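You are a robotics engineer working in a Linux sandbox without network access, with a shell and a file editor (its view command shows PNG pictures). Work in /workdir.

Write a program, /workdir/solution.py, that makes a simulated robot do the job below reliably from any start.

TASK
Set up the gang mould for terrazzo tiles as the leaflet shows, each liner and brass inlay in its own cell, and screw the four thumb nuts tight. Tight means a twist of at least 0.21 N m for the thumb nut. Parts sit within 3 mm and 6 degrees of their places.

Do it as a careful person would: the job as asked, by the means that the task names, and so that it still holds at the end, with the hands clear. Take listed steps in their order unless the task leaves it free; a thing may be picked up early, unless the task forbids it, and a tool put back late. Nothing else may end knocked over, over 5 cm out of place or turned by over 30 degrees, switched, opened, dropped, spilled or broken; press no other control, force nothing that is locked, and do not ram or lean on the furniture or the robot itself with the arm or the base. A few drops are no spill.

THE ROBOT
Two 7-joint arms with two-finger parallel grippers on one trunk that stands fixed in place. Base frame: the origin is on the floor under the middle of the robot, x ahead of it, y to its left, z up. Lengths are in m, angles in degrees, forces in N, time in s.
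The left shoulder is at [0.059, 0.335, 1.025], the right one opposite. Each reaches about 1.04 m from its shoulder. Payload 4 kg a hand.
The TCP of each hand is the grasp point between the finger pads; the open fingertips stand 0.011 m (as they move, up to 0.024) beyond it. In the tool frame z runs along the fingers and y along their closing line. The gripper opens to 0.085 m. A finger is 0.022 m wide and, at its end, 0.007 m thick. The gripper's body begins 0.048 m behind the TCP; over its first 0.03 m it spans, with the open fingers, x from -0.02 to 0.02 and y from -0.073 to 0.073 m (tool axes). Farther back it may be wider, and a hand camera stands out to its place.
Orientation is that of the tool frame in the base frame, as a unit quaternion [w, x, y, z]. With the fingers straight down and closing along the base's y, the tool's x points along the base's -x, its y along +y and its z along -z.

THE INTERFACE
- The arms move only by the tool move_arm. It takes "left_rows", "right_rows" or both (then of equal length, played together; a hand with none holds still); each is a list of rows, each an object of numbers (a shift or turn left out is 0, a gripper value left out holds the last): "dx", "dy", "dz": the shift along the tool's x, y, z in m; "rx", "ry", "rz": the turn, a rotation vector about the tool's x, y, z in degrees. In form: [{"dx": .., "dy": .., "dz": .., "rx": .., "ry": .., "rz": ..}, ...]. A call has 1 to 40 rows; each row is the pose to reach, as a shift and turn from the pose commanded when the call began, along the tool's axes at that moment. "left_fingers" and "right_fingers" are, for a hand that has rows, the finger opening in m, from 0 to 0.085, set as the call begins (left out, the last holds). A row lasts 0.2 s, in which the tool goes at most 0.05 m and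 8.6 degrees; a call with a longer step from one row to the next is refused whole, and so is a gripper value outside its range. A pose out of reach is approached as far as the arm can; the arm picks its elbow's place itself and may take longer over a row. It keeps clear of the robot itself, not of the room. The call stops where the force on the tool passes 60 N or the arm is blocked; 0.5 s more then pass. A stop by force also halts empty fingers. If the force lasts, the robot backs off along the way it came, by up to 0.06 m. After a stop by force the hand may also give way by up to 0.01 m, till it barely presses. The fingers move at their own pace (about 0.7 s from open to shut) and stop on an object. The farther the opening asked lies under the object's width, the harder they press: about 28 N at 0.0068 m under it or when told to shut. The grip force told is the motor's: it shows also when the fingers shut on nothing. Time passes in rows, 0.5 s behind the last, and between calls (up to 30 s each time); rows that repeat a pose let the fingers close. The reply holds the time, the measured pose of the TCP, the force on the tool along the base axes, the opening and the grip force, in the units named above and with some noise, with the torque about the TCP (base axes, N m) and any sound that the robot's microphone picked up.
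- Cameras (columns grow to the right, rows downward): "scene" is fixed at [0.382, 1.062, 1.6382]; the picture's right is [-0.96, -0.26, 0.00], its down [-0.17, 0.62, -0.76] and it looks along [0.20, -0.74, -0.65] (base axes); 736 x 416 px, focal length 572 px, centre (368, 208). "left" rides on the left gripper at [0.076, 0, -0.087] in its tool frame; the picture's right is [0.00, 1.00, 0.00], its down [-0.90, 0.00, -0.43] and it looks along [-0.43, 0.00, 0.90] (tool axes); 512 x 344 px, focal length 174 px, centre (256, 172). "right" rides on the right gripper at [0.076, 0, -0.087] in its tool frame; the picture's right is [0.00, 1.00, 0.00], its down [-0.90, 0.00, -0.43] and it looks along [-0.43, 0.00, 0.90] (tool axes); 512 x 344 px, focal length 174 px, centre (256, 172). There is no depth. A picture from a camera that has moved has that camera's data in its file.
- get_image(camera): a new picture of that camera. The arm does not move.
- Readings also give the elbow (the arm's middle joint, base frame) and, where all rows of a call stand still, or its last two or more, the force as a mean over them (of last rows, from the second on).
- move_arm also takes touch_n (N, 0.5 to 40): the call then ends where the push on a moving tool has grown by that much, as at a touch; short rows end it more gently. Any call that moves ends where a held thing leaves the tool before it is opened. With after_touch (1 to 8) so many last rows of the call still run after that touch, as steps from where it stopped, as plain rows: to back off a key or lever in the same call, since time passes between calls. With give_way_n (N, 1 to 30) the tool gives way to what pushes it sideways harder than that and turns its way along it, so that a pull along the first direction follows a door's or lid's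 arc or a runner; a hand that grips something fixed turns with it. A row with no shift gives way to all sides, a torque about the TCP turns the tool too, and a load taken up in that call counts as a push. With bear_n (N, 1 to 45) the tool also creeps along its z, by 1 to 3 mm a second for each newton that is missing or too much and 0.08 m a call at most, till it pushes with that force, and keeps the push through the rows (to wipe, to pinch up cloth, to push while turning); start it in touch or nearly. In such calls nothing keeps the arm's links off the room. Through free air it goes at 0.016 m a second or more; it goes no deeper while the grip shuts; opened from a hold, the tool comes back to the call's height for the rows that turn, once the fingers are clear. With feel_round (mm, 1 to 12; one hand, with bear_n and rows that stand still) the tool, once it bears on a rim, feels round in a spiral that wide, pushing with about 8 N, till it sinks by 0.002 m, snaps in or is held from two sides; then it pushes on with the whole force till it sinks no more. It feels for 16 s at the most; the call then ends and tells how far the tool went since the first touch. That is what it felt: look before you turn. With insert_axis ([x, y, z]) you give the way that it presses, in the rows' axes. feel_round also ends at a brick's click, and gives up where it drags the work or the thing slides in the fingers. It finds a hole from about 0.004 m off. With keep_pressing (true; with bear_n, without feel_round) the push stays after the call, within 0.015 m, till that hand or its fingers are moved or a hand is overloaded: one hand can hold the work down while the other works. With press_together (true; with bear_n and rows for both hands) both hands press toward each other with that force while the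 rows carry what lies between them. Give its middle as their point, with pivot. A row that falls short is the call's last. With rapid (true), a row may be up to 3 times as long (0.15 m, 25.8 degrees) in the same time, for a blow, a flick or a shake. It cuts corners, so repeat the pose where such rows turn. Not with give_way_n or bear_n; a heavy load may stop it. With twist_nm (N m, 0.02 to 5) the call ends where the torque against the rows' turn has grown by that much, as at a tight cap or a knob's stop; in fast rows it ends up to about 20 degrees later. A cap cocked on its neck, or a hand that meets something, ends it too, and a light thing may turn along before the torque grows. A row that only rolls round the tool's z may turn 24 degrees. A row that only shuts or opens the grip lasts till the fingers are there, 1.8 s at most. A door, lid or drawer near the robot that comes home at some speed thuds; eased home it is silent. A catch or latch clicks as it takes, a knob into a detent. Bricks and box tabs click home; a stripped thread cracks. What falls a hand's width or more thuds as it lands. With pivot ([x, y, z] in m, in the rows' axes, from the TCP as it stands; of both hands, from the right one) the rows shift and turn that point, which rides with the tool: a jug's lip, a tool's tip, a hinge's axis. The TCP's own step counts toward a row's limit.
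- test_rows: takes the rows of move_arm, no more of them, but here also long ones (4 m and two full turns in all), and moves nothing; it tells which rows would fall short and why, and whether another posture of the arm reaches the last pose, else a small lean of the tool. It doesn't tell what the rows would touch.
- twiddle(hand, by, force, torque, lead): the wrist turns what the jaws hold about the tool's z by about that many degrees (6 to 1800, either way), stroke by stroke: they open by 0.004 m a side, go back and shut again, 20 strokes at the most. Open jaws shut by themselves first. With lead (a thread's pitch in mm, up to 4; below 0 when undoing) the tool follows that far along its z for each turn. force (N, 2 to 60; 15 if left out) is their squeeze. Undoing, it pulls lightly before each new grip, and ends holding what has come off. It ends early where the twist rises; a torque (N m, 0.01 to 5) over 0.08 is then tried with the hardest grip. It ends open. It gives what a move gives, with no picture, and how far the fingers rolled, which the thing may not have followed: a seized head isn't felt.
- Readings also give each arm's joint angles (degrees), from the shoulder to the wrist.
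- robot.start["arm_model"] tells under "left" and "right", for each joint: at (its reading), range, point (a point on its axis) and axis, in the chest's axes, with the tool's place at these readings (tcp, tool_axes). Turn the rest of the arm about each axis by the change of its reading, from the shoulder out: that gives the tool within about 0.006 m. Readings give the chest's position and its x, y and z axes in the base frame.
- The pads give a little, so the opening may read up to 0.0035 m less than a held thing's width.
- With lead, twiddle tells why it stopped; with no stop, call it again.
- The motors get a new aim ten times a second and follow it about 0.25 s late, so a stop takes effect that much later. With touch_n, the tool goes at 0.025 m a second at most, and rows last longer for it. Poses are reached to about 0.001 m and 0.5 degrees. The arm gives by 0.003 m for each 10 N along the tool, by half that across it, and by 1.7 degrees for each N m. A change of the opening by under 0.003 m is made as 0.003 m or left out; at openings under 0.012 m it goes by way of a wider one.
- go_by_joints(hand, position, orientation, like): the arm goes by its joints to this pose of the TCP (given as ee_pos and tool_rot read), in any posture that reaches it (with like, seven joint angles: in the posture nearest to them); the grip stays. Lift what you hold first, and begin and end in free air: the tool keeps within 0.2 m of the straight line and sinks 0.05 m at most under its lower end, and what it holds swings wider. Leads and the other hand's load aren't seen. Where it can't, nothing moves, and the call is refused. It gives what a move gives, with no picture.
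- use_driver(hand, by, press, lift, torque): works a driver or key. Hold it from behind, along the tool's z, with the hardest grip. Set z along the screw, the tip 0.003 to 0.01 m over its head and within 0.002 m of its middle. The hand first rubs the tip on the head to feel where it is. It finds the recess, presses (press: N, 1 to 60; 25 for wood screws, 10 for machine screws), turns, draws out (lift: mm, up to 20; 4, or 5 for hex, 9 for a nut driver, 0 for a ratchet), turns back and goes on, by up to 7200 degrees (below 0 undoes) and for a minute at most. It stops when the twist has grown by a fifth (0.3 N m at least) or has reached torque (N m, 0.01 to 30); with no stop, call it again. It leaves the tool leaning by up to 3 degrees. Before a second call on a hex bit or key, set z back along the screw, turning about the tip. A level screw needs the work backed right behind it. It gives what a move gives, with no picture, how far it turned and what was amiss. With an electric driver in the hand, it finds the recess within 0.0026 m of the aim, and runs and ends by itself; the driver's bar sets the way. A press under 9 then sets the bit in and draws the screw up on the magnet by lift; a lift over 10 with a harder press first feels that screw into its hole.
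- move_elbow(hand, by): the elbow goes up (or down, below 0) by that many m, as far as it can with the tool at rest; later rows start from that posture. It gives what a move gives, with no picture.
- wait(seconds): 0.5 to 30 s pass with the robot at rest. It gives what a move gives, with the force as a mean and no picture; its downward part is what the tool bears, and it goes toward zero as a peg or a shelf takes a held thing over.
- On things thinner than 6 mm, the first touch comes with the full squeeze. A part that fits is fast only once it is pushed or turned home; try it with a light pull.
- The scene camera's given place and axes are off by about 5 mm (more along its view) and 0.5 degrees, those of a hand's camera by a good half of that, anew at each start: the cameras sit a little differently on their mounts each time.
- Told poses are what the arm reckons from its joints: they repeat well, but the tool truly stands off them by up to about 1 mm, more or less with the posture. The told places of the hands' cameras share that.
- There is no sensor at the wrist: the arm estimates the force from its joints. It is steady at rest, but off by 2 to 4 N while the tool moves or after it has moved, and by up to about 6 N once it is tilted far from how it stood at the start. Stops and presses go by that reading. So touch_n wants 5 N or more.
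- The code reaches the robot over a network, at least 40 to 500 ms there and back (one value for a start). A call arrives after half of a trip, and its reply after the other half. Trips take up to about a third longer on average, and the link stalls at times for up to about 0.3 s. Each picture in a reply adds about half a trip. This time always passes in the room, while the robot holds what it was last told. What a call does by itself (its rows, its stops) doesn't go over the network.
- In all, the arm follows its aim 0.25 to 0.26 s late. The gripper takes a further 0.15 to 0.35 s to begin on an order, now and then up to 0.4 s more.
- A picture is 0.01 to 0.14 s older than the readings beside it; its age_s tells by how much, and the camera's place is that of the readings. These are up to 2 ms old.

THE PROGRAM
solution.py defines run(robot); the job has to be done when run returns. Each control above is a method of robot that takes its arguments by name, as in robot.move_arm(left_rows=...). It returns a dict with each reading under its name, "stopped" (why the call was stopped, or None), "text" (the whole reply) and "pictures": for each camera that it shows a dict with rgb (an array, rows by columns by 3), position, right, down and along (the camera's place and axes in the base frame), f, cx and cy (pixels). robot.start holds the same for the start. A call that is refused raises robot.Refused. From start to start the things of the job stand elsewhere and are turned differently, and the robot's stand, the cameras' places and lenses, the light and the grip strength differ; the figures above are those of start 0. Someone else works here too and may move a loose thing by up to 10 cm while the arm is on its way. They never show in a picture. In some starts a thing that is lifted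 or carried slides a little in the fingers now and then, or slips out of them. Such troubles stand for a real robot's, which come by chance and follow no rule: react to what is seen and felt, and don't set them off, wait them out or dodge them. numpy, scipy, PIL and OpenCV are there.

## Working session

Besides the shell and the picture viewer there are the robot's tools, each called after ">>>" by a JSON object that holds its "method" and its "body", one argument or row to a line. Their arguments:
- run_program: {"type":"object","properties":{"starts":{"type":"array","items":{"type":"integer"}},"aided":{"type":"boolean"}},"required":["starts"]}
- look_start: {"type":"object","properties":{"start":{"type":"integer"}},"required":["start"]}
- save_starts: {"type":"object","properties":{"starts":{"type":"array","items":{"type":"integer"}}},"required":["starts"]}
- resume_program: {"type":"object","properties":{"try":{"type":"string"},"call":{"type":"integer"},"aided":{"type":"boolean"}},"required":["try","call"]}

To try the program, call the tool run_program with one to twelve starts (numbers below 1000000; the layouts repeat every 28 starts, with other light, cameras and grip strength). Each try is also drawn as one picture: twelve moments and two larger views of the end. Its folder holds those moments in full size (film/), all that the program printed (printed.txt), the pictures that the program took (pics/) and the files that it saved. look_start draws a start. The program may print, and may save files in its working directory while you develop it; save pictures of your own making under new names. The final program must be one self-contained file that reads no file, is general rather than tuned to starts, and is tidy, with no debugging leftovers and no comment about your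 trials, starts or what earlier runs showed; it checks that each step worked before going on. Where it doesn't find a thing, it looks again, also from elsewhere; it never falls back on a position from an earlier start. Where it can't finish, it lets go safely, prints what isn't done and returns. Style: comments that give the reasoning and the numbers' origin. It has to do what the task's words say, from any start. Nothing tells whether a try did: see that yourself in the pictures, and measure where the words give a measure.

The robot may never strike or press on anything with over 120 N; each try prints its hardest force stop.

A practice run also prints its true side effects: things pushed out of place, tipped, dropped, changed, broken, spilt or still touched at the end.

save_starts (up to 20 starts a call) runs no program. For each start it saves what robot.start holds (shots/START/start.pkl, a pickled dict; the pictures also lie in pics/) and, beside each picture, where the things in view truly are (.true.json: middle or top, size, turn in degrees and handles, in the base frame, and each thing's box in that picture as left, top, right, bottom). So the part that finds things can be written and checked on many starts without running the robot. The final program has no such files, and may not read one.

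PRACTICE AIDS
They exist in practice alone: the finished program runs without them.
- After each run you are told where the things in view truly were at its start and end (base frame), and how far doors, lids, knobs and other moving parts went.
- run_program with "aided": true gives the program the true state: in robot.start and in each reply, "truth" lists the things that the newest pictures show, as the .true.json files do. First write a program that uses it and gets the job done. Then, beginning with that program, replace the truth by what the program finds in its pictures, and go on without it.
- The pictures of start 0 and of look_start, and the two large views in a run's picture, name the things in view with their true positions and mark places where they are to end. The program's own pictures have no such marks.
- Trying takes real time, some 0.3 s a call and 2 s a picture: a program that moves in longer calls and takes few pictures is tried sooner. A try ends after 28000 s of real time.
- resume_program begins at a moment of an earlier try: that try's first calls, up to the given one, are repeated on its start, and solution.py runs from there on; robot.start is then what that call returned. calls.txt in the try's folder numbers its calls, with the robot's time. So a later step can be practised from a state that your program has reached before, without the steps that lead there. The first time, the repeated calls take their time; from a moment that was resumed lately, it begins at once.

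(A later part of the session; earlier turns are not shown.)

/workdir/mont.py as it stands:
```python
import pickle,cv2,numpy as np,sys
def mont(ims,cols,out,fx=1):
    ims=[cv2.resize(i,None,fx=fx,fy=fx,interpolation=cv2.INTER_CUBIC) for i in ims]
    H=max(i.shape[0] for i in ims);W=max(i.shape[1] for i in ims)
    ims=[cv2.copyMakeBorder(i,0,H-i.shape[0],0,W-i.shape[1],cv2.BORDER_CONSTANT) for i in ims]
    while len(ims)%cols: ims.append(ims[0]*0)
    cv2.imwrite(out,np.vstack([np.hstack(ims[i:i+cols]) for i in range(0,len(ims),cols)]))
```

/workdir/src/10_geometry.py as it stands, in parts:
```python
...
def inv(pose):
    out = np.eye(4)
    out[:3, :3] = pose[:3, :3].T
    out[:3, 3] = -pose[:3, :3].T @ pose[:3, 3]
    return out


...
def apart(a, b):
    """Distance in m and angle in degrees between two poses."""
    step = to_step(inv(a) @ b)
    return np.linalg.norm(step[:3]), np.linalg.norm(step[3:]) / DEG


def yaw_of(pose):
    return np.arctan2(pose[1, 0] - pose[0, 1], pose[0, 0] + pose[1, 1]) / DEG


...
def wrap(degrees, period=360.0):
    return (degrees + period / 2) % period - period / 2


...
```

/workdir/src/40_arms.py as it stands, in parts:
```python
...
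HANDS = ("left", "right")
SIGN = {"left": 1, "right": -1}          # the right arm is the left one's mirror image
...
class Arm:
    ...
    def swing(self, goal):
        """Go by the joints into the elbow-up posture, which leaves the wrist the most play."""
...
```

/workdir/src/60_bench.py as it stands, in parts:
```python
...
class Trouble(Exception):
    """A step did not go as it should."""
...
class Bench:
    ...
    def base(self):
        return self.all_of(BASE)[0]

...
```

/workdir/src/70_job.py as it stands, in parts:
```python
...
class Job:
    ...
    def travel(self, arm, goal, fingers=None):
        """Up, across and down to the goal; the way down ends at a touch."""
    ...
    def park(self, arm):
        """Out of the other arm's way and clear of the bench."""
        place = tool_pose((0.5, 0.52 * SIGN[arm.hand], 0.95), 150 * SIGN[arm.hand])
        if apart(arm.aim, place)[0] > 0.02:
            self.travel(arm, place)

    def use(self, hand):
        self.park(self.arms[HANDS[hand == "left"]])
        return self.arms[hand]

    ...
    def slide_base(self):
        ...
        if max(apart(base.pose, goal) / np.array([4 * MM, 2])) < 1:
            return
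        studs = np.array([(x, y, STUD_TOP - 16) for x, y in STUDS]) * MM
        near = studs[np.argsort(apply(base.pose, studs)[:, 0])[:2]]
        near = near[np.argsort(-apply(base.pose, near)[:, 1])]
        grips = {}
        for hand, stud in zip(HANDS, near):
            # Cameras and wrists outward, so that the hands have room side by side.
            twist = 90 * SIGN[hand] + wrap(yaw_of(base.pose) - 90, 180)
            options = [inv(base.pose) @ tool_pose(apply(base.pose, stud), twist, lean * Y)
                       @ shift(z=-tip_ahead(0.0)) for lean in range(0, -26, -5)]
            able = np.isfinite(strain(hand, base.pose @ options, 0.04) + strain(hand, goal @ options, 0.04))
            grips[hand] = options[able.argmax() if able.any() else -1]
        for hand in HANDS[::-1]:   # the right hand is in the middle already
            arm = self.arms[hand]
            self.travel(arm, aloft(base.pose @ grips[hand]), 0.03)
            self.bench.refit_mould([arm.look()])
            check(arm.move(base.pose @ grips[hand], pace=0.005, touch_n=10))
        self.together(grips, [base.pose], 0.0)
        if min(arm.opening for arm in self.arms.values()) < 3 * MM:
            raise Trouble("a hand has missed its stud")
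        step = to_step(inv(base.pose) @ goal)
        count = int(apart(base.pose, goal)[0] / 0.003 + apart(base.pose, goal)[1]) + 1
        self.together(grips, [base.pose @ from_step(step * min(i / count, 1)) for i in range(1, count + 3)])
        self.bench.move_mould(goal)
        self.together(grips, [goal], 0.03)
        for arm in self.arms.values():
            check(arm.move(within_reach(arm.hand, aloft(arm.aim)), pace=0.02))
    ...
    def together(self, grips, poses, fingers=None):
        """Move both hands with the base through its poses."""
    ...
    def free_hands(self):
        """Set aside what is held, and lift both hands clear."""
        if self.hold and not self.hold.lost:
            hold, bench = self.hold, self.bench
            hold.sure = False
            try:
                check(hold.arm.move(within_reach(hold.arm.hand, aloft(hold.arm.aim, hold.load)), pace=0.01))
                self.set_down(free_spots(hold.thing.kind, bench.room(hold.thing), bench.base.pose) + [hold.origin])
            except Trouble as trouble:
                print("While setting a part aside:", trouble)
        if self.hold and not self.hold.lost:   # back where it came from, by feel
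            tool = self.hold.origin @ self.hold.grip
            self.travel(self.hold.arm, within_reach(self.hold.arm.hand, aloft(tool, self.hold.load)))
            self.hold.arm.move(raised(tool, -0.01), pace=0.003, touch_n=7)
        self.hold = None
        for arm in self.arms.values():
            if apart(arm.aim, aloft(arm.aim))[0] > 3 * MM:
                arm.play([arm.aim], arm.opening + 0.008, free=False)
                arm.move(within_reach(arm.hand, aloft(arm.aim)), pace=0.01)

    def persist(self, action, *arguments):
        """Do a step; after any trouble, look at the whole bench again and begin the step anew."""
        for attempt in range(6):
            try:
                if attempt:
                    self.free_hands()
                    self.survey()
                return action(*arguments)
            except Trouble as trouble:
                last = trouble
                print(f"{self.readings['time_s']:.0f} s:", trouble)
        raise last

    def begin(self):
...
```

```bash
cd /workdir && cat mk.sh brief.sh dev/rec.py dev/full.py; cat off.py; ls dev
```

```text
cd /workdir; cat src/*.py dev/rec.py "$@" > solution.py; python3 -c "import ast;ast.parse(open('solution.py').read())"
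# condensed view of a printed.txt
sed -E 's/ Tq \[[^]]*\]//; s/ e \[[^]]*\] \[[^]]*\]//; s/ \(.* hand\)//; s/the force on the tool changed.*/TOUCH/; s/ +/ /g; s/ t [0-9.]+//' "$1" | grep -v '^ *$' | cut -c1-140


import pickle, time, os, sys, builtins
EVENTS=[]
def print(*a):
    t=' '.join(map(str,a)); EVENTS.append(t); log('!!',t)
def log(*a):
    with open('trace.txt','a') as f: builtins.print(*a,file=f)
def summary(job):
    builtins.print('seats',sum(bool(s.thing) for s in job.bench.seats),'tight',len(job.tight),'calls',job.robot.n,'cpu',round(time.process_time()))
    for e in EVENTS[-12:]: builtins.print(e[:150])
class Spy:
    """counts calls, logs pictures"""
    def __init__(s,robot): s.r=robot; s.start=robot.start; s.Refused=robot.Refused; s.n=0; s.last=None
    def __getattr__(s,k):
        f=getattr(s.r,k)
        def g(**kw):
            s.n+=1
            try: s.last=f(**kw)
            except s.Refused as e: print('REFUSED',k,e); raise
            return s.last
        return g
_look=Arm.look
TAG=['']; JOB=[]
def look(self,tag=None):
    pic=self.robot.get_image(camera=self.hand)
    picture=pic["pictures"][self.hand]
    small={k:v for k,v in picture.items() if k!='rgb'}; small['png']=cv2.imencode('.png',np.ascontiguousarray(picture['rgb']))[1]
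    with open('log.pkl','ab') as f: pickle.dump(dict(things=[(t.kind.name,t.pose) for t in JOB[0].bench.things] if JOB else [],tag=tag or TAG[0],cam=self.hand,pic=small,mount=self.lens.mount.copy(),wood=self.lens.wood,opening=self.opening,truth=pic.get('truth'),t=self.readings['time_s'],J=self.joints,aim=self.aim,n=getattr(self.robot,'n',0)),f)
    log('  [look',self.hand[0],self.robot.n,']')
    return View(picture, self.lens, self.opening)
Arm.look=look
np.set_printoptions(suppress=True,linewidth=200)
def pp(T): return f"[{T[0,3]*1000:.1f} {T[1,3]*1000:.1f} {T[2,3]*1000:.1f}] yaw {yaw_of(T):.1f} tilt {tilt_of(T):.1f}"
def ps(T):
    s=to_step(T); return str(np.round(np.r_[s[:3]*1000,s[3:]/DEG],2))
def state(a,tag=''):
    e=to_step(a.pose@inv(a.aim)); log(tag,a.hand[0],np.round(a.pose[:3,3]*1000,1),'e',np.round((a.pose[:3,3]-a.aim[:3,3])*1000,1),np.round(e[3:]/DEG,2),'F',np.round(a.force,1),'Tq',a.readings[a.hand+'_ft_torque'],'w',round(a.opening*1000,1),a.readings[a.hand+'_gripper_force'],'t',a.readings['time_s'],(a.readings['stopped'] or '')[:70].replace('stopped in row','').replace('the force on the tool changed by as much as was','TOUCH'),[v for k,v in a.readings.items() if 'sound' in k or 'hear' in k] or '')
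def note(*w):
    log(' ',*[(pp(x) if np.linalg.norm(x[:3,3])>.2 else ps(x)) if isinstance(x,np.ndarray) and x.shape==(4,4) else (round(float(x),2) if isinstance(x,(float,np.floating)) else x) for x in w])
ALLK={k.name:k for k in [BASE,SIDES,STRAPS,DIVIDERS,NUTS,TRAY,LINER_TRAY,RACK,CRADLE,*LINERS.values(),*INLAYS.values()]}
def dump(job,name):
    b=job.bench
    d=dict(things=[(t.kind.name,t.pose) for t in b.things],seats=[b.things.index(s.thing) if s.thing else None for s in b.seats],
           arms={h:(a.aim,a.doubt,a.lens.mount,a.lens.wood) for h,a in job.arms.items()},readings={k:v for k,v in job.readings.items() if k not in('pictures','truth')},n=job.robot.n,tight=[b.seats.index(s) for s in job.tight])
    pickle.dump(d,open(f'ck_{name}.pkl','wb')); log('== checkpoint',name,'call',job.robot.n,'t',job.readings['time_s'],'cpu',round(time.process_time()))
def restore(job,f):
    d=pickle.load(open(f,'rb')); b=job.bench
    b.things=[Thing(ALLK[n],p) for n,p in d['things']]
    for s,i in zip(b.seats,d['seats']): s.thing=None if i is None else b.things[i]
    for h,a in job.arms.items(): a.aim,a.doubt,a.lens.mount,a.lens.wood=d['arms'][h]
    job.readings.update(d['readings']); job.robot.n=d['n']; job.tight=[b.seats[i] for i in d.get('tight',[])]
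def devjob(robot,f=None):
    r=Spy(robot); st=r.start
    if f: r.start=dict(pickle.load(open(f,'rb'))['readings'])
    job=Job(r); JOB.append(job)
    if f: restore(job,f)
    return job
def run(robot):
    job=devjob(robot)
    try: job.work()
    except Trouble as e: print('GIVE UP',e)
    except Exception:
        import traceback; traceback.print_exc(file=sys.stdout)
    job.finish()
    summary(job)
import pickle,glob,sys
def lib(files=None):
    g={}
    for f in sorted(glob.glob('/workdir/src/*.py')):
        exec(compile(open(f).read(),f,'exec'),g)
    return g
globals().update(lib())
from mont import mont
def toolpose(st,h):
    q=st[h+'_tool_rot']; T=shift(*st[h+'_ee_pos']); T[:3,:3]=Rotation.from_quat([q[1],q[2],q[3],q[0]]).as_matrix(); return T
def oldview(l,mount=np.eye(4)):
    h=l['cam']; return View(l['pic'],mount,toolpose(l['state'],h),l['state'][h+'_gripper_width'])
def draw(view,things,fx=3,others=(),crop=None,hand=False,pad=15):
    im=cv2.resize(np.ascontiguousarray(view.rgb[...,::-1]),None,fx=fx,fy=fx,interpolation=cv2.INTER_CUBIC)
    allp=[]
    for i,(sh,po) in enumerate(things):
        s=view.edges_of(sh,po,[t for j,t in enumerate(things) if j!=i]+list(others))
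        if not len(s): continue
        px=view.project(apply(po,s[:,:3])); allp.append(px)
        for u in (px+.5)*fx-.5: cv2.circle(im,(int(round(u[0]*16)),int(round(u[1]*16))),8 if fx<4 else 14,(255,0,255),-1,cv2.LINE_AA,4)
    if hand:
        for so in hand_shape(view.opening).in_view:
            px=view.project(apply(view.tool,so.corners)); hull=cv2.convexHull(np.clip((px+.5)*fx-.5,-5e3,5e3).astype(np.int32))
            cv2.polylines(im,[hull],True,(0,255,0),1)
    if crop and allp:
        a=np.vstack(allp); lo=np.maximum(a.min(0)-pad,0)*fx; hi=(a.max(0)+pad)*fx
        im=im[int(lo[1]):int(hi[1]),int(lo[0]):int(hi[0])]
    return im
def pp(T): 
    return f"[{T[0,3]*1000:.2f} {T[1,3]*1000:.2f} {T[2,3]*1000:.2f}] yaw {yaw_of(T):.2f} tilt {tilt_of(T):.2f}"
def ps(T):
    s=to_step(T); return str(np.round(np.r_[s[:3]*1000,s[3:]/DEG],2))
def dimfit(make,d0,poses,viewsets,loose,others=(),mountfree=False,mount=np.eye(4),iters=(4,3,2,2,2),sig=2.0):
    """make(dims)->Shape with constant sample count is not guaranteed, so use per-iteration numeric derivative via nearest sample index"""
    from scipy.optimize import least_squares
    names=list(d0); d=np.array([d0[k] for k in names],float); dinit=d.copy(); poses=list(poses); exp=list(poses)
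    for reach in iters:
        sh=make(dict(zip(names,d))); D=[]
        for k in range(len(d)):
            for e in (1e-3,-1e-3):
                dd=d.copy(); dd[k]+=e; s2=make(dict(zip(names,dd)))
                if len(s2.samples)==len(sh.samples): break
            D.append((s2.samples[:,:3]-sh.samples[:,:3])/e)
        D=np.stack(D,-1)
        sh.samples=np.c_[sh.samples,np.arange(len(sh.samples))]
        n=len(d)+6*len(poses)+6; A=np.zeros((n,n)); b=np.zeros(n); tot=0;L=0;sq=0
        for i,(po,views) in enumerate(zip(poses,viewsets)):
            sl=slice(len(d)+6*i,len(d)+6*i+6); A[sl,sl]+=np.diag(loose**-2.); b[sl]-=to_step(inv(exp[i])@po)/loose**2
            for v in views:
                s=v.edges_of(sh,po,others)
                if not len(s): continue
                m=Matches(v,s,po,reach); pts,miss,w=m.errors(po,reach*0.35); g=m.gradient(pts)
                J=np.zeros((len(s),n)); J[:,:len(d)]=np.einsum('ni,nik->nk',g@po[:3,:3],D[s[:,14].astype(int)])
                J[:,sl]=lever(pts,g,po)
                if mountfree: J[:,-6:]=-lever(pts,g,v.camera)
                A+=J.T@(J*w[:,None]); b-=J.T@(miss*w); tot+=w.sum(); L+=m.length.sum(); sq+=(w*miss**2).sum()
        pm=spread(3,3,3,.4,.4,.4)**-2.; A[-6:,-6:]+=np.diag(pm)
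        if mountfree: b[-6:]-=pm*to_step(mount)
        A[:len(d),:len(d)]+=np.eye(len(d))/sig**2; b[:len(d)]-=(d-dinit)/sig**2
        x=np.linalg.solve(A,b); d+=x[:len(d)]
        for i in range(len(poses)): poses[i]=poses[i]@from_step(x[len(d)+6*i:len(d)+6*i+6])
        if mountfree:
            mount=mount@from_step(x[-6:])
            for vs in viewsets:
                for v in vs: v.lens.mount=mount
    sd=np.sqrt(np.diag(np.linalg.inv(A)))[:len(d)]
    print(' '.join(f'{k}={v:.2f}({s:.2f})' for k,v,s in zip(names,d,sd)),'| support %.2f rms %.2f'%(tot/L,np.sqrt(sq/tot)))
    return dict(zip(names,d)),poses,mount
def logview(l,lens=None):
    if lens is None: lens=Lens(); lens.mount=l['mount']; lens.wood=l.get('wood')
    v=View(l['pic'],lens,l['opening']); v.tag=l['tag']; v.cam=l['cam']; return v
def loadlog(n): return pickle.load(open(glob.glob(f'/workdir/runs/{n:03d}_*/log.pkl')[0],'rb'))

SURV={int(f.split('start')[1].split('/')[0]):f for f in sorted(glob.glob('/workdir/runs/00[89]_*/log.pkl'))}
def surv(s): return pickle.load(open(SURV[s],'rb'))

def survviews(s):
    le={h:Lens() for h in HANDS}; V=[logview(l,le[l['cam']]) for l in surv(s)]
    for h in HANDS: le[h].learn_wood([v for v in V if v.cam==h and v.tag=='survey'])
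    for h in HANDS: fit_mount([v for v in V if v.cam==h and v.tag=='survey'])
    return V

def readlog(path):
    L=[]
    with open(path,'rb') as f:
        while True:
            try: l=pickle.load(f)
            except EOFError: return L
            if isinstance(l,list): return l
            if 'pic' in l: l['pic']['rgb']=cv2.imdecode(l['pic']['png'],1)
            L.append(l)
np.set_printoptions(suppress=True,linewidth=200)
SURV.pop(8); SURV.pop(24)
for f in sorted(glob.glob('/workdir/runs/0[1-9]*_start*/log.pkl')+glob.glob('/workdir/runs/[1-9]*_start*/log.pkl')):
    s=int(f.split('start')[1].split('/')[0])
    if 'resume' not in f and s not in SURV: SURV[s]=f
def surv(s): return [l for l in readlog(SURV[s])[:16] if l['tag'] in ('survey','cal')]
ALLK={k.name:k for k in [BASE,SIDES,STRAPS,DIVIDERS,NUTS,TRAY,LINER_TRAY,RACK,CRADLE,*LINERS.values(),*INLAYS.values()]}
def rlog(n): return readlog(glob.glob(f'/workdir/runs/{n}*/log.pkl')[0])
def world(l,boards=False): return [(ALLK[n].shape,p) for n,p in l['things'] if boards or ALLK[n].colour!='wood']
e1.py
e2.py
e3.py
e4.py
e5.py
e6.py
e7.py
e8.py
e9.py
explib.py
full.py
rec.py
```

View /workdir/start0/pics/000_scene.png

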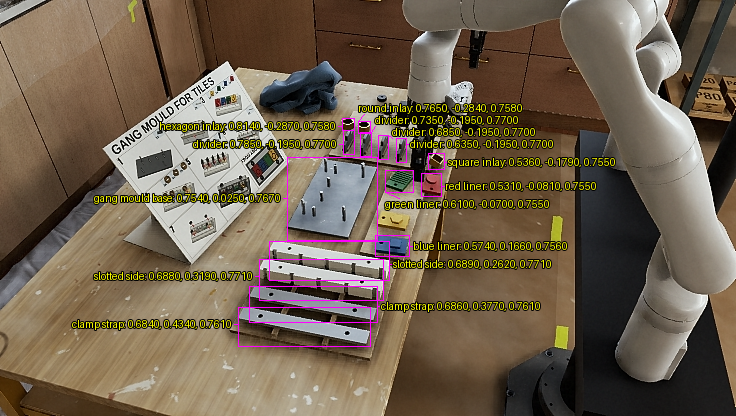

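```bash
cd /workdir && ls runs; ls runs/020*; bash brief.sh runs/020_start0/trace.txt | tail -40; cat dev/e9.py | head -80
```

```text
002_start1
004_start0
005_start0
006_start0
007_start0
008_start0
008_start1
008_start2
008_start3
009_start11
009_start13
009_start14
009_start19
009_start22
009_start24
009_start7
009_start8
010_start24
010_start8
011_start0
012_start0
013_start0
014_start0
015_start0
016_start0
017_start0
018_start0
019_start0
020_start0
020_start7
runs/020_start0:
calls.txt
film
film.png
log.pkl
pics
printed.txt
solution.py
trace.txt

runs/020_start7:
calls.txt
film
film.png
log.pkl
pics
printed.txt
solution.py
trace.txt
 [look l 48 ]
 [look l 50 ]
 [look l 52 ]
 [look l 54 ]
 [look l 56 ]
 [look r 59 ]
 [look r 61 ]
 [look r 63 ]
 [look r 65 ]
 [look r 67 ]
 [look r 69 ]
 found base 0.38 [753.2 26.1 740.0] yaw -89.0 tilt 0.0
 found slotted side 0.59 [688.8 260.7 757.0] yaw 1.7 tilt 0.0
 found slotted side 0.48 [687.1 317.9 757.0] yaw 1.7 tilt 0.0
 found strap 0.54 [685.1 375.8 757.0] yaw 1.7 tilt 0.0
 found strap 0.5 [683.4 432.7 757.0] yaw 1.7 tilt 0.0
 found red liner 0.34 [531.8 -82.3 746.7] yaw 13.5 tilt 13.1
 found blue liner 0.53 [573.3 164.8 749.0] yaw -86.0 tilt 0.0
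 found green liner 0.4 [609.5 -71.2 749.0] yaw -13.7 tilt 0.0
 found yellow liner 0.45 [589.4 82.7 749.0] yaw -89.8 tilt 0.0
 found divider 0.31 [585.0 -193.9 749.0] yaw 89.9 tilt 0.0
 found divider 0.3 [684.9 -193.5 749.0] yaw 89.8 tilt 0.0
 found divider 0.29 [785.0 -193.4 749.0] yaw 89.8 tilt 0.0
 found divider 0.28 [734.9 -193.6 749.0] yaw 90.0 tilt 0.0
 found divider 0.24 [634.8 -193.7 749.0] yaw 90.0 tilt 0.0
 found round inlay 0.52 [764.3 -282.9 749.0] yaw -0.0 tilt 0.0
 found square inlay 0.45 [539.1 -177.4 747.0] yaw 78.2 tilt 21.0
 found hexagon inlay 0.39 [813.4 -285.9 749.0] yaw 27.9 tilt 0.0
 found thumb nut 0.58 [760.2 -473.3 740.0] yaw 15.2 tilt 0.0
 found thumb nut 0.54 [724.1 -403.6 740.0] yaw 11.3 tilt 0.0
 found thumb nut 0.53 [683.0 -339.9 749.0] yaw 9.1 tilt 0.0
 found thumb nut 0.35 [540.6 -358.7 746.8] yaw 19.6 tilt 37.7
 slide [753.2 26.1 740.0] yaw -89.0 tilt 0.0 [739.2 58.1 740.0] yaw -81.0 tilt 0.0
 [look r 71 ]
 mould 0.67 0.67 860 [-0.27 -0.11 0.06 -0. 0. 0.12]
 [look l 74 ]
 mould 0.41 0.45 892 [ 2.26 0.55 -0.2 -0.02 -0.01 0.05]
!! 172 s: stopped in row 6: TOUCH
!! 180 s: the arm fell short
!! GIVE UP the arm fell short
def run(robot):
    job=devjob(robot,'/workdir/runs/017_start0/ck_n4.pkl')
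    arm=job.arms['left']
    def S(tag): print(tag,'yaw %.1f Tz %.2f w %.1f'%(yaw_of(arm.pose@DOWN),arm.readings['left_ft_torque'][2],arm.opening*1000),(arm.readings['stopped'] or '')[:90],[l for l in arm.readings['text'].split('\n') if 'sound' in l or 'hear' in l] or '')
    def roll(a,n=1,**k): 
        p=arm.aim; arm.play([p@turn(Z,a*(i+1)/n) for i in range(n)],free=False,**k)
    home=arm.aim@turn(Z,-60)
    def back(): arm.move(home,fingers=0.04)
    for t in (0.05,0.1,0.15,0.2):
        back(); roll(60,15,twist_nm=t); S('air %.2f'%t)
    for t,n in ((0.3,30),(0.4,30),(0.5,30),(0.6,30),(0.7,30),(0.6,8),(0.8,8),(0.5,30),(0.4,30)):
        back(); arm.play([arm.aim],0.0,free=False); S('grip'); roll(60,n,twist_nm=t); S('  t %.2f n %d'%(t,n))
        if t in (0.3,0.4):
            T=[]
            for i in range(5): arm.note(job.robot.wait(seconds=0.5)); T.append(arm.readings['left_ft_torque'][2])
            print('   ',T)
        arm.play([arm.aim],0.04,free=False)
    r=job.robot.twiddle(hand='left',by=120,force=28,lead=1.25,torque=0.35); arm.note(r); print([l for l in r['text'].split('\n') if not l.startswith(('right','chest','left_'))])
    r=job.robot.twiddle(hand='left',by=120,force=60,lead=1.25,torque=1.0); arm.note(r); print([l for l in r['text'].split('\n') if not l.startswith(('right','chest','left_'))])
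```

```bash
cd /workdir && cut -c1-260 runs/020_start0/calls.txt | tail -22; grep -n "slide_base" -A32 runs/011_start0/solution.py | head -60
```

```text
62 131.1 s move_arm
63 131.5 s get_image
64 133.5 s move_arm
65 134.0 s get_image
66 136.0 s move_arm
67 136.4 s get_image
68 138.5 s move_arm
69 139.0 s get_image
70 162.7 s move_arm
71 163.1 s get_image
72 166.0 s move_arm
73 169.5 s move_arm
74 170.0 s get_image
75 172.4 s move_arm
76 174.0 s move_arm
77 175.5 s move_arm
78 177.0 s move_arm
79 179.0 s move_arm
80 180.2 s move_arm
81 181.7 s move_arm
82 183.7 s move_arm
83 187.3 s move_arm
1452:    def slide_base(self):
1453-        """Both hands take the two near studs and slide the base to where they reach all of it."""
1454-        base = self.bench.base
1455-        goal = working_place(base.pose, self.bench.room(base))
1456-        note("slide", base.pose, goal)
1457-        studs = np.array([(x, y, STUD_TOP - 16) for x, y in STUDS]) * MM
1458-        near = studs[np.argsort(apply(base.pose, studs)[:, 0])[:2]]
1459-        near = near[np.argsort(-apply(base.pose, near)[:, 1])]
1460-        grips = {}
1461-        for (hand, arm), stud in zip(self.arms.items(), near):
1462-            # Cameras and wrists outward, so that the hands have room side by side.
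1463-            twist = wrap(yaw_of(base.pose), 180) - 180 * (wrap(yaw_of(base.pose), 180) * SIGN[hand] > 0) * SIGN[hand]
1464-            options = [tool_pose(apply(base.pose, stud), twist, lean * Y) @ shift(z=-tip_ahead(0.0))
1465-                       for lean in range(0, -26, -5)]
1466-            grips[hand] = next((inv(base.pose) @ tool for tool in options if all(
1467-                np.isfinite(strain(hand, pose @ inv(base.pose) @ tool, 0.04)) for pose in (base.pose, goal))),
1468-                inv(base.pose) @ options[-1])
1469-        for hand, arm in self.arms.items():
1470-            self.travel(arm, self.aloft(base.pose @ grips[hand]), fingers=0.03)
1471-            self.refit_base(arm.look())
1472-            self.check(arm.move(base.pose @ grips[hand], pace=0.005, touch_n=10))
1473-        count = int(apart(base.pose, goal)[0] / 0.003 + apart(base.pose, goal)[1]) + 1
1474-        step = to_step(inv(base.pose) @ goal)
1475-        self.together({hand: [base.pose @ grips[hand]] for hand in HANDS}, 0.0)
1476-        self.together({hand: [base.pose @ from_step(step * min(i / count, 1)) @ grips[hand]
1477-                              for i in range(1, count + 3)] for hand in HANDS})
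1478-        self.together({hand: [goal @ grips[hand]] for hand in HANDS}, 0.03)
1479-        self.bench.move_mould(goal)
1480-        for arm in self.arms.values():
1481-            self.check(arm.move(self.aloft(arm.aim), pace=0.02))
1482-        self.refit_base(self.arms["left"].look())
1483-
1484-    def together(self, poses, fingers=None):
--
1622:    job.slide_base(); dump(job,'base')
1623-    for i,seat in enumerate(job.bench.seats[:3]):
1624-        job.fill(seat); dump(job,i)
```

```bash
cd /workdir && python3 - <<'E'
import re
p='src/70_job.py'; s=open(p).read()
s=s.replace("""            twist = 90 * SIGN[hand] + wrap(yaw_of(base.pose) - 90, 180)""","""            twist = -90 * SIGN[hand] + wrap(yaw_of(base.pose) - 90, 180)""")
s=s.replace("""        for hand in HANDS[::-1]:   # the right hand is in the middle already
            arm = self.arms[hand]
""","""        self.park(self.arms["left"])
        for hand in HANDS[::-1]:
            arm = self.arms[hand]
""")
s=s.replace("""        self.together(grips, [base.pose], 0.0)
""","""        # The two cameras differ a little about the base's place; each hand stays where it is.
        grips = {hand: inv(base.pose) @ arm.aim for hand, arm in self.arms.items()}
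        self.together(grips, [base.pose], 0.0)
""")
s=s.replace("""        if apart(arm.aim, place)[0] > 0.02:
            self.travel(arm, place)
""","""        if apart(arm.aim, place)[0] > 0.02:
            try:
                self.travel(arm, place)
            except Trouble:
                arm.swing(place)
""")
s=s.replace("""            except Trouble as trouble:
                last = trouble
""","""            except (Trouble, self.robot.Refused) as trouble:
                last = trouble
""")
s=s.replace("        raise last\n","        raise Trouble(last)\n")
open(p,'w').write(s)
E
bash mk.sh dev/full.py
```

```text
(no output)
```

>>> {"method": "run_program", "body": {
  "starts": [0,7]
}}

```text
start 0: the program ran to its end; ended at 1944 s after 864 calls; force stops 0; side effects: none; picture: runs/021_start0/film.png
truly, at the start (base frame, m): gang mould base middle [0.754, 0.025, 0.767], turned -89.0 degrees; slotted side middle [0.689, 0.262, 0.771], turned 2.0 degrees; clamp strap middle [0.684, 0.434, 0.761], turned 2.0 degrees; slotted side middle [0.688, 0.319, 0.771], turned 2.0 degrees; clamp strap middle [0.686, 0.377, 0.761], turned 2.0 degrees; divider middle [0.585, -0.195, 0.77], turned -90.0 degrees; divider middle [0.635, -0.195, 0.77], turned -90.0 degrees; divider middle [0.685, -0.195, 0.77], turned -90.0 degrees; divider middle [0.735, -0.195, 0.77], turned -90.0 degrees; divider middle [0.785, -0.195, 0.77], turned -90.0 degrees; round inlay middle [0.765, -0.284, 0.758], turned -90.0 degrees; red liner middle [0.531, -0.081, 0.755], turned 14.0 degrees; square inlay middle [0.536, -0.179, 0.755], turned -13.0 degrees; blue liner middle [0.574, 0.166, 0.756], turned -86.0 degrees; green liner middle [0.61, -0.07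, 0.755], turned -14.0 degrees; hexagon inlay middle [0.814, -0.287, 0.758], turned -91.0 degrees
truly, at the end (base frame, m): gang mould base middle [0.74, 0.048, 0.767], turned -84.0 degrees; slotted side middle [0.79, 0.054, 0.765], turned 96.0 degrees; clamp strap middle [0.684, 0.434, 0.761], turned 2.0 degrees; slotted side middle [0.69, 0.042, 0.765], turned -84.0 degrees; clamp strap middle [0.686, 0.377, 0.761], turned 2.0 degrees; divider middle [0.726, 0.163, 0.772], turned -174.0 degrees; divider middle [0.733, 0.106, 0.772], turned -174.0 degrees; divider middle [0.739, 0.048, 0.772], turned -174.0 degrees; divider middle [0.746, -0.01, 0.772], turned -174.0 degrees; divider middle [0.576, 0.291, 0.753], turned -83.0 degrees; round inlay middle [0.723, 0.134, 0.769], turned -54.0 degrees; red liner middle [0.73, 0.135, 0.758], turned -84.0 degrees; square inlay middle [0.729, 0.075, 0.769], turned 7.0 degrees; blue liner middle [0.737, 0.077, 0.758], turned -83.0 degrees; green liner middle [0.743, 0.019, 0.757], turned -83.0 degrees; hexagon inlay middle [0.742, -0.039, 0.769], turned -84.0 degrees
seats 13 tight 0 calls 864 cpu 185
633 s: the arm fell short
792 s: the divider can't be set in as it is held
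1038 s: no way was found to bring the divider 5
1260 s: no way was found to bring the divider 5
1482 s: no way was found to bring the divider 5
1706 s: no way was found to bring the divider 5
1931 s: no way was found to bring the divider 5
GIVE UP no way was found to bring the divider 5

start 7: the program ran to its end; ended at 1368 s after 566 calls; force stops 0; side effects: none; picture: runs/021_start7/film.png
truly, at the start (base frame, m): gang mould base middle [0.754, 0.145, 0.767], turned -89.0 degrees; slotted side middle [0.761, 0.595, 0.754], turned 176.0 degrees; clamp strap middle [0.678, 0.542, 0.761], turned -2.0 degrees; slotted side middle [0.674, 0.427, 0.771], turned -2.0 degrees; clamp strap middle [0.676, 0.485, 0.761], turned -2.0 degrees; divider middle [0.585, -0.095, 0.77], turned -90.0 degrees; divider middle [0.635, -0.095, 0.77], turned -90.0 degrees; divider middle [0.685, -0.095, 0.77], turned -90.0 degrees; divider middle [0.735, -0.095, 0.77], turned -90.0 degrees; divider middle [0.785, -0.095, 0.77], turned -90.0 degrees; round inlay middle [0.537, -0.151, 0.756], turned -118.0 degrees; red liner middle [0.525, 0.104, 0.753], turned 175.0 degrees; square inlay middle [0.586, -0.214, 0.758], turned 26.0 degrees; blue liner middle [0.571, 0.273, 0.756], turned -132.0 degrees; green liner middle [0.559, 0.014, 0.755], turned 177.0 degrees; hexagon inlay middle [0.685, -0.184, 0.758], turned -90.0 degrees
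truly, at the end (base frame, m): gang mould base middle [0.726, 0.156, 0.767], turned -89.0 degrees; slotted side middle [0.704, 0.154, 0.765], turned 91.0 degrees; clamp strap middle [0.678, 0.542, 0.761], turned -2.0 degrees; slotted side middle [0.674, 0.427, 0.771], turned -3.0 degrees; clamp strap middle [0.676, 0.485, 0.761], turned -2.0 degrees; divider middle [0.585, -0.095, 0.77], turned -90.0 degrees; divider middle [0.635, -0.095, 0.77], turned -90.0 degrees; divider middle [0.685, -0.095, 0.77], turned -90.0 degrees; divider middle [0.735, -0.095, 0.77], turned -90.0 degrees; divider middle [0.785, -0.095, 0.77], turned -90.0 degrees; round inlay middle [0.537, -0.151, 0.756], turned -118.0 degrees; red liner middle [0.525, 0.104, 0.753], turned 175.0 degrees; square inlay middle [0.586, -0.214, 0.758], turned 26.0 degrees; blue liner middle [0.571, 0.273, 0.756], turned -132.0 degrees; green liner middle [0.559, 0.014, 0.755], turned 177.0 degrees; hexagon inlay middle [0.685, -0.184, 0.758], turned -90.0 degrees
seats 0 tight 0 calls 566 cpu 373
164 s: the slotted side, pin side does not go in
460 s: the arm fell short
While setting a part aside: the arm fell short
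747 s: stopped in row 4 (left hand): the force on the tool changed by as much as was asked; the commanded pose now lies on the row's line, as far alon
While setting a part aside: stopped in row 3 (left hand): the force on the tool changed by as much as was asked; the commanded pose now lies on the ro
1042 s: the arm fell short
While setting a part aside: the arm fell short
1330 s: the arm fell short
While setting a part aside: the arm fell short
1341 s: the arm fell short
GIVE UP the arm fell short
While setting a part aside: stopped in row 4 (left hand): the force on the tool changed by as much as was asked; the commanded pose now lies on the ro
```

```bash
cd /workdir && bash brief.sh runs/021_start0/trace.txt | grep -v 'look\|found' | head -190
```

```text
 slide [753.7 26.9 740.0] yaw -89.3 tilt 0.0 [737.7 58.9 740.0] yaw -81.3 tilt 0.0
 mould 0.59 0.59 782 [ 1.58 -0.82 -0.01 -0. -0. 0.19]
 mould 0.47 0.47 846 [0.34 0.45 0.07 0. 0.01 0.26]
 mould 0.16 0.52 808 [10.27 0.41 0.07 0.01 0.01 -2.25]
== checkpoint base call 41 cpu 26
 plan slotted side, pin side left False 5.16 -5.0 30.2 6.0 6.0
 confirm slotted side 0.82 0.71 [ 0.76 0.73 0. 0. 0. -0.03]
gripped 30.2 l [690.4 261.4 786.3] F [0.4 0.8 2.1] w 30.0 27.7 
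 held 0.75 0.65 0.65 0.65 [-0.94 -0.04 0.12 0.09 -0.02 0.04]
set down 2.7 l [720.1 46.6 780.8] F [-0.3 -1. -0.2] w 30.0 28.2 10: TOUCH
 plan slotted side, pin side left True 2.52 30.0 30.2 6.0 6.0
 confirm slotted side 0.69 0.64 [-2.57 0.17 0. 0. 0. -0.03]
gripped 30.2 l [719.3 49.2 779.9] F [-1.5 -3.2 2.4] w 30.0 27.6 
 held 0.58 0.59 0.59 0.59 [ 1.5 -0.04 3.38 -0.14 -0.44 -0.04]
 held 0.68 0.59 0.58 [-0.05 -0. -0.31 -0.13 0.14 0.01]
 mould 0.55 0.56 452 [ 1.93 -1.27 0.08 -0. -0.01 0.3 ]
entry 44.6 l [788. 56.6 823.2] F [-1.6 -0.4 1. ] w 30.0 27.6 8: TOUCH
felt 0.4 [1.3 2. ] l [789.1 58.3 779. ] F [-2.6 0.2 3.6] w 30.0 27.2 3: it sank and bears again, or is held from 
bottom 1.1 l [789.3 57.2 779.7] F [-2.8 -1.6 3.9] w 30.0 28.0 
 mould 0.59 0.59 1246 [ 0.14 0.97 0.18 0.01 -0.01 -0.38]
 seated slotted side, pin side 0.66 0.79 567 [ 0.34 0.19 2.59 0.27 -0.77 0.1 ]
== checkpoint 0 call 78 cpu 43
 plan slotted side, plain side left True 0.38 -0.0 30.2 6.0 6.0
 confirm slotted side 0.78 0.68 [ 0.83 0.6 0. 0. 0. -0.01]
gripped 30.2 l [687.8 319. 786.1] F [ 0.1 -1. 3.5] w 30.0 28.1 
 held 0.73 0.64 0.64 0.64 [-0.81 0.04 0.09 0.12 0.1 -0.07]
 mould 0.62 0.62 1276 [-0.3 0.18 0.11 0. -0.01 0.03]
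entry 39.1 l [690.2 42.7 818.8] F [-0.3 0.2 0.1] w 30.0 27.2 
bottom 12.1 l [690.1 43.1 791.8] F [3.1 1.3 0. ] w 30.0 27.6 17: TOUCH
bottom 0.3 l [690.4 42.4 780. ] F [0.3 2.8 5. ] w 30.0 27.2 
 mould 0.63 0.63 2323 [-0.07 -0.37 0.52 -0. -0.04 0.02]
 seated slotted side, plain side 0.67 0.76 731 [ 0.26 -0.3 1.35 -0.51 -0.29 0.04]
== checkpoint 1 call 97 cpu 43
 plan green liner left True 1.38 10.0 48.3 6.0 6.0
 confirm green liner 0.54 0.47 [-0.05 1.33 0. 0. 0. -0.06]
gripped 48.3 l [609.5 -71.8 774.3] F [0.4 0.2 1.3] w 48.4 27.9 
 held 0.54 0.46 0.46 0.46 [-0.03 -0.05 -0.06 -0.03 0.08 -0.09]
 mould 0.56 0.56 2343 [-0.8 0.91 0.67 0. 0.06 0.01]
entry 20.1 l [742. 18.8 796.3] F [-0.1 0.4 0.9] w 48.4 27.6 
bottom 0.2 l [741.8 18.7 776.4] F [-1.5 1.5 5.8] w 48.4 28.1 
 mould 0.59 0.59 2176 [ 0.24 -0.05 0.47 0. 0.04 -0.02]
 seated green liner 0.54 0.54 180 [ 0.26 0.21 0.9 -0.01 -0.01 0.07]
== checkpoint 2 call 113 cpu 44
 plan red liner left True 1.28 -0.0 28.1 6.0 6.0
 confirm red liner 0.43 0.37 [ 1.56 -0.04 0.25 0.16 0.33 0.64]
gripped 28.1 l [527.4 -90.3 780.3] F [-1.3 0.3 1.1] w 28.4 27.9 
 held 0.41 0.39 0.39 [ 0.45 -0.32 -0.96 -0.08 0.03 -0.12]
 mould 0.63 0.63 3159 [-0.06 -1.67 0.47 0.03 0. 0.05]
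entry 20.9 l [721.2 133.3 805.8] F [ 2.7 -0.1 1.6] w 28.4 27.7 
bottom -0.5 l [721.3 133.3 784.4] F [3.3 0.1 4.6] w 28.4 27.6 
 mould 0.61 0.61 3410 [0.13 0.03 0.29 0.02 0.02 0. ]
 seated red liner 0.58 0.59 257 [ 0.2 -0.66 0.77 -0.34 0.78 0.18]
== checkpoint 3 call 129 cpu 45
 plan blue liner left True 1.34 5.0 24.6 6.0 6.0
 confirm blue liner 0.61 0.53 [-0.55 1.05 0. 0. 0. -0.08]
gripped 24.6 l [565.3 164.8 784.7] F [0.7 0.7 3.1] w 24.8 27.8 
 held 0.54 0.48 0.48 0.32 [-0.34 0.01 -0.08 -0.02 0.12 -0.1 ]
 mould 0.61 0.61 2575 [-0.26 1.66 0.41 0. 0.02 -0.07]
entry 20.5 l [727.5 75.7 806.6] F [1.1 0.9 1.3] w 24.8 28.0 
bottom 1.2 l [728. 75.8 787.3] F [-0.5 -0.1 7.1] w 24.8 27.5 
 mould 0.62 0.62 2320 [ 0.25 -0.1 0.31 -0.02 0.03 0.01]
 seated blue liner 0.65 0.65 276 [0.52 0.32 1.74 0.4 0.44 0.49]
== checkpoint 4 call 147 cpu 46
 plan yellow liner right True 1.79 10.0 26.7 6.0 6.0
 confirm yellow liner 0.61 0.53 [-1.18 0.72 0. 0. 0. 0.11]
gripped 26.7 r [580.9 84.1 784.1] F [-2. -2.5 1.2] w 26.8 27.6 
 held 0.41 0.35 0.34 0.35 [ 0.15 0.15 0.08 0.01 -0.04 -0.13]
 mould 0.68 0.68 2289 [-0.59 -0.09 0.15 -0.01 0.01 0.18]
entry 20.4 r [740.4 -39. 806.1] F [-1. -1. 0.4] w 26.8 28.2 
bottom 0.4 r [740.9 -38.6 786.1] F [-2.8 -2.5 4.4] w 26.8 27.6 
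 mould 0.68 0.68 2281 [ 0.12 0.25 0.1 -0.03 0. -0.03]
 seated yellow liner 0.53 0.66 259 [-0.07 0.66 0.56 0.19 0.15 0.04]
== checkpoint 5 call 164 cpu 47
 plan round inlay right True 1.23 20.0 33.59 6.0 6.0
 confirm round inlay 0.49 0.49 0.25 0.41 [ 0.9 -1.56 0. 0. 0. 0. ]
gripped 33.6 r [ 760.7 -284. 779.4] F [ 0. -3.2 1. ] w 34.4 28.1 
 held 0.16 0.15 0.14 0.14 [-0.29 0.18 0.04 -0.08 -0.02 0.01]
 mould 0.65 0.65 2352 [-0.75 0.13 0.09 0.02 0.05 0.01]
 seated red liner 0.56 0.56 144 [ 0.32 0.16 0.02 -0. -0. -0.45]
entry 0.5 r [718.4 133.1 790.5] F [-0.2 -1.9 0.9] w 34.4 27.9 
bottom 0.1 r [718.5 133. 790.1] F [ 0.1 -1.3 3.9] w 34.4 27.9 
 mould 0.65 0.65 2070 [0.08 0.02 0.04 0.02 0.04 0.02]
 seated round inlay 0.68 0.68 207 [-0.24 -0.08 -0.82 -0.17 0.13 0.05]
== checkpoint 6 call 180 cpu 48
 plan square inlay left True 0.54 5.0 30.4 6.0 6.0
 confirm square inlay 0.45 0.38 0.18 [-1.15 -0.15 1.32 3.82 0.18 -0.22]
gripped 30.4 l [ 528.6 -178.7 774.4] F [0.3 1.8 1.5] w 30.4 27.3 
 held 0.19 0.17 0.17 [-0.03 -0.09 -0.4 0.01 1.65 -0.02]
 mould 0.58 0.58 2536 [ 0.83 -0.27 0.33 0.02 0.04 -0.22]
 seated blue liner 0.41 0.47 167 [ 0.31 -0.27 0.06 0. 0. 0.02]
entry 0.9 l [729.2 75.2 790. ] F [-0.5 0.4 0.8] w 30.4 28.3 
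bottom 0.8 l [729. 75. 789.9] F [0.5 0.9 4.5] w 30.4 28.1 
 mould 0.6 0.6 2280 [ 0.26 0.27 0.34 -0. 0.03 0. ]
 seated square inlay 0.38 0.6 276 [-0.7 -0.18 0.43 0.57 -0.53 -0.21]
== checkpoint 7 call 197 cpu 50
 plan hexagon inlay right True 0.7 10.0 32.3 6.0 6.0
 confirm hexagon inlay 0.47 0.4 [ 0.98 -1.18 0. 0. 0. 1.31]
gripped 32.3 r [ 812.3 -286.4 778.4] F [-0.5 -1.7 1.3] w 32.4 27.3 
 held 0.43 0.38 0.38 0.38 [ 0.62 0.16 0.05 0.02 -0.06 -0. ]
 mould 0.67 0.67 2335 [-0.68 -0.15 0.07 -0.01 -0.02 0.21]
 seated yellow liner 0.52 0.67 180 [ 0.06 -0. 0.02 0. -0. -0.18]
entry 1.4 r [740.1 -38.6 790.4] F [-0.2 -1.1 -0.5] w 32.4 27.6 
bottom 0.6 r [740.6 -38.4 789.6] F [-2.1 -1.2 3.5] w 32.4 27.5 
 mould 0.7 0.7 2282 [ 0.21 -0.01 0.04 -0.02 -0.01 0. ]
 seated hexagon inlay 0.56 0.56 227 [ 0.34 0.14 -0.8 0.09 0.12 -0.07]
== checkpoint 8 call 214 cpu 50
 plan divider 1 left True 0.97 10.0 32.5 6.0 6.0
 confirm divider 0.5 0.44 [-1.31 -0.33 0. 0. 0. 0.06]
gripped 32.5 l [ 582.9 -195.8 804.1] F [-0.2 0.1 2.2] w 34.0 27.6 
 held 0.37 0.33 0.33 0.32 [ 0.19 0.02 -0.03 0.01 -0.01 0.08]
 mould 0.65 0.65 1504 [ 1.21 -1.01 0.44 -0.01 0.03 -0.11]
entry 23.2 l [726.6 164.7 828.8] F [-1.1 0.9 0.3] w 34.0 28.3 
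bottom 0.4 l [726. 164.6 806. ] F [-2.3 2.1 6. ] w 34.0 28.1 
 mould 0.68 0.68 1407 [ 0.17 0.06 0.44 -0. 0.03 -0.01]
 seated divider 1 0.0 0.5 174 [-0.69 -0.92 0.66 0.04 -0.19 -0.43]
== checkpoint 9 call 231 cpu 52
 plan divider 2 left True 1.43 20.0 32.5 6.0 6.0
 confirm divider 0.48 0.42 [-1.58 -0.18 0. 0. 0. -0.08]
gripped 32.5 l [ 630.4 -195.7 804.4] F [0.5 0.3 1. ] w 34.0 27.7 
 held 0.45 0.43 0.46 0.39 [ 1.06 -0.06 -2.8 -0.03 2.23 0. ]
 held 0.45 0.39 0.39 [-0.21 -0.05 0.65 -0.05 -0.99 0.14]
 mould 0.66 0.66 1484 [-0.43 0.21 0.39 -0. -0.01 -0.02]
entry 23.0 l [732.7 108.2 831.3] F [-0.6 -1. 1. ] w 34.0 28.4 
bottom -1.7 l [733.2 108.7 806.6] F [-0.2 1.4 3.6] w 34.0 27.5 
 mould 0.65 0.65 1460 [ 0.2 -0.33 0.47 -0. -0.02 0.04]
 seated divider 2 0.44 0.47 135 [ 0.04 0.39 0.58 -0.46 -0.03 0.8 ]
== checkpoint 10 call 249 cpu 54
 plan divider 3 right True 1.21 15.0 7.8 6.0 6.0
 confirm divider 0.37 0.32 [ 0.22 -0.05 0. 0. 0. 1.34]
gripped 7.8 r [ 685. -197.3 805.3] F [-1.1 -2.3 0.3] w 8.0 27.7 
 held 0.41 0.37 0.42 0.44 [-2.64 -0. 5.71 0. 0.35 0.03]
 held 0.45 0.35 0.31 [ 1.7 0.16 -3. 0.02 -0.62 -0.15]
 held 0.42 0.43 0.44 [-3.01 -0.08 1.89 -0.03 -3.51 0.13]
 mould 0.72 0.72 1697 [-1.52 0.89 0. 0.01 0. 0.06]
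entry 23.8 r [732.1 47.5 825.7] F [ 2.6 -2.2 2.7] w 8.0 27.8 
bottom 7.2 r [733. 47.6 809.1] F [ 0.7 -1.4 2.2] w 8.0 28.1 15: TOUCH
bottom 4.5 r [735.1 47.9 806.4] F [ 0.9 -2. 9. ] w 8.0 27.4 
!! 633 s: the arm fell short
 held 0.39 0.5 0.47 [ 2.84 -0.06 -4.06 0. -9.44 0.03]
 held 0.56 0.55 0.53 [-0.03 -0.01 -0.3 0. 0.23 -0.01]
set down 5.5 r [567.8 149.9 808.9] F [-0.6 -2.4 1.9] w 8.0 28.4 7: TOUCH
 mould 0.59 0.59 4660 [ 1.71 -1.14 0.74 0.01 -0.01 -0.22]
 plan divider 3 left True 0.87 10.0 7.8 6.0 6.0
 confirm divider 0.52 0.46 [0.88 0.63 0. 0. 0. 0.08]
gripped 7.8 l [570.3 148.7 805.4] F [0.4 0.9 1.9] w 8.0 27.9 
 held 0.38 0.35 0.26 0.27 [-1.03 0.11 0. -0.03 -0.01 -0.04]
 mould 0.6 0.6 1855 [-1.22 1.23 0.28 -0. 0.01 0.07]
entry 23.1 l [736.2 47.4 830.2] F [2.4 0.7 2.7] w 8.0 28.0 
bottom 0.4 l [736.4 47.6 807.5] F [-0.8 1.1 6. ] w 8.0 28.1 
 mould 0.6 0.6 1941 [-0.06 -0.12 0.37 0. 0.02 0.02]
 seated divider 3 0.58 0.58 203 [ 0.6 0.32 1.14 0.2 -0.18 -0.02]
== checkpoint 11 call 326 cpu 65
 plan divider 4 right True 1.1 10.0 7.8 6.0 6.0
 confirm divider 0.39 0.34 [-0.03 0.01 0. 0. 0. 0.29]
gripped 7.8 r [ 735. -196.1 805.2] F [-0.4 -1.9 0.8] w 8.0 27.4 
 held 0.47 0.37 0.37 0.37 [-0.08 -0.22 -0.03 -0.03 -0.01 0.1 ]
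 mould 0.7 0.7 1802 [-0.1 0.23 -0. -0.02 0. 0.2 ]
entry 23.6 r [744.6 -10. 830.4] F [ 0.2 -0.6 0.9] w 8.0 28.1 
bottom 0.2 r [744.2 -9.7 807. ] F [-1.5 -2.4 4.7] w 8.0 27.7 
 mould 0.69 0.69 1833 [-0.48 0.07 0.03 -0.01 0. -0.02]
 seated divider 4 0.68 0.68 193 [ 0.6 -0.19 1.06 0.12 0.38 0.02]
== checkpoint 12 call 343 cpu 66
 plan divider 5 right True 2.6 25.0 32.5 6.0 6.0
 confirm divider 0.38 0.34 [-1.34 -0.56 0. 0. 0. -0.01]
gripped 32.5 r [ 780.1 -195. 804.5] F [-1. -2.8 1.8] w 34.0 27.6 
!! 792 s: the divider can't be set in as it is held
 held 0.28 0.61 0.5 [ 1.35 -0. -3.01 0. -12.05 -0.02]
 held 0.39 0.34 0.31 [ 0.06 -0. 0.76 -0. -0.06 -0.03]
set down -1.8 r [574.4 291.9 803.1] F [-0.1 -1.6 3. ] w 34.0 27.2 
 mould 0.6 0.6 4396 [ 1.89 -1.39 0.77 0.01 0. -0.19]
 missing divider
 mould 0.54 0.54 4978 [-0.12 0.04 0.53 0.01 -0. -0. ]
 missing divider
 mould 0.6 0.6 6106 [-1.64 0.93 -0.05 -0.04 -0.03 0.15]
 missing divider
 mould 0.59 0.59 4440 [ 1.67 -0.97 0.74 0.01 -0.01 -0.21]
 missing divider
 mould 0.53 0.53 4986 [-0.05 -0.03 0.55 0.02 -0. 0.05]
 missing divider
 mould 0.61 0.61 6107 [-1.51 1.01 -0.08 -0.03 -0.03 0.17]
 missing divider
 mould 0.59 0.59 4482 [ 1.7 -0.96 0.69 0. -0.01 -0.16]
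 missing divider
 mould 0.53 0.53 5027 [-0.03 0.02 0.46 0. -0.01 0.03]
 missing divider
 mould 0.58 0.58 6103 [-1.73 1.17 0. -0.01 -0.03 0.06]
 missing divider
 mould 0.59 0.59 4446 [ 1.85 -1.28 0.83 0.02 -0. -0.1 ]
 missing divider
 mould 0.53 0.53 4992 [-0.01 0.07 0.62 0.02 -0. -0. ]
```

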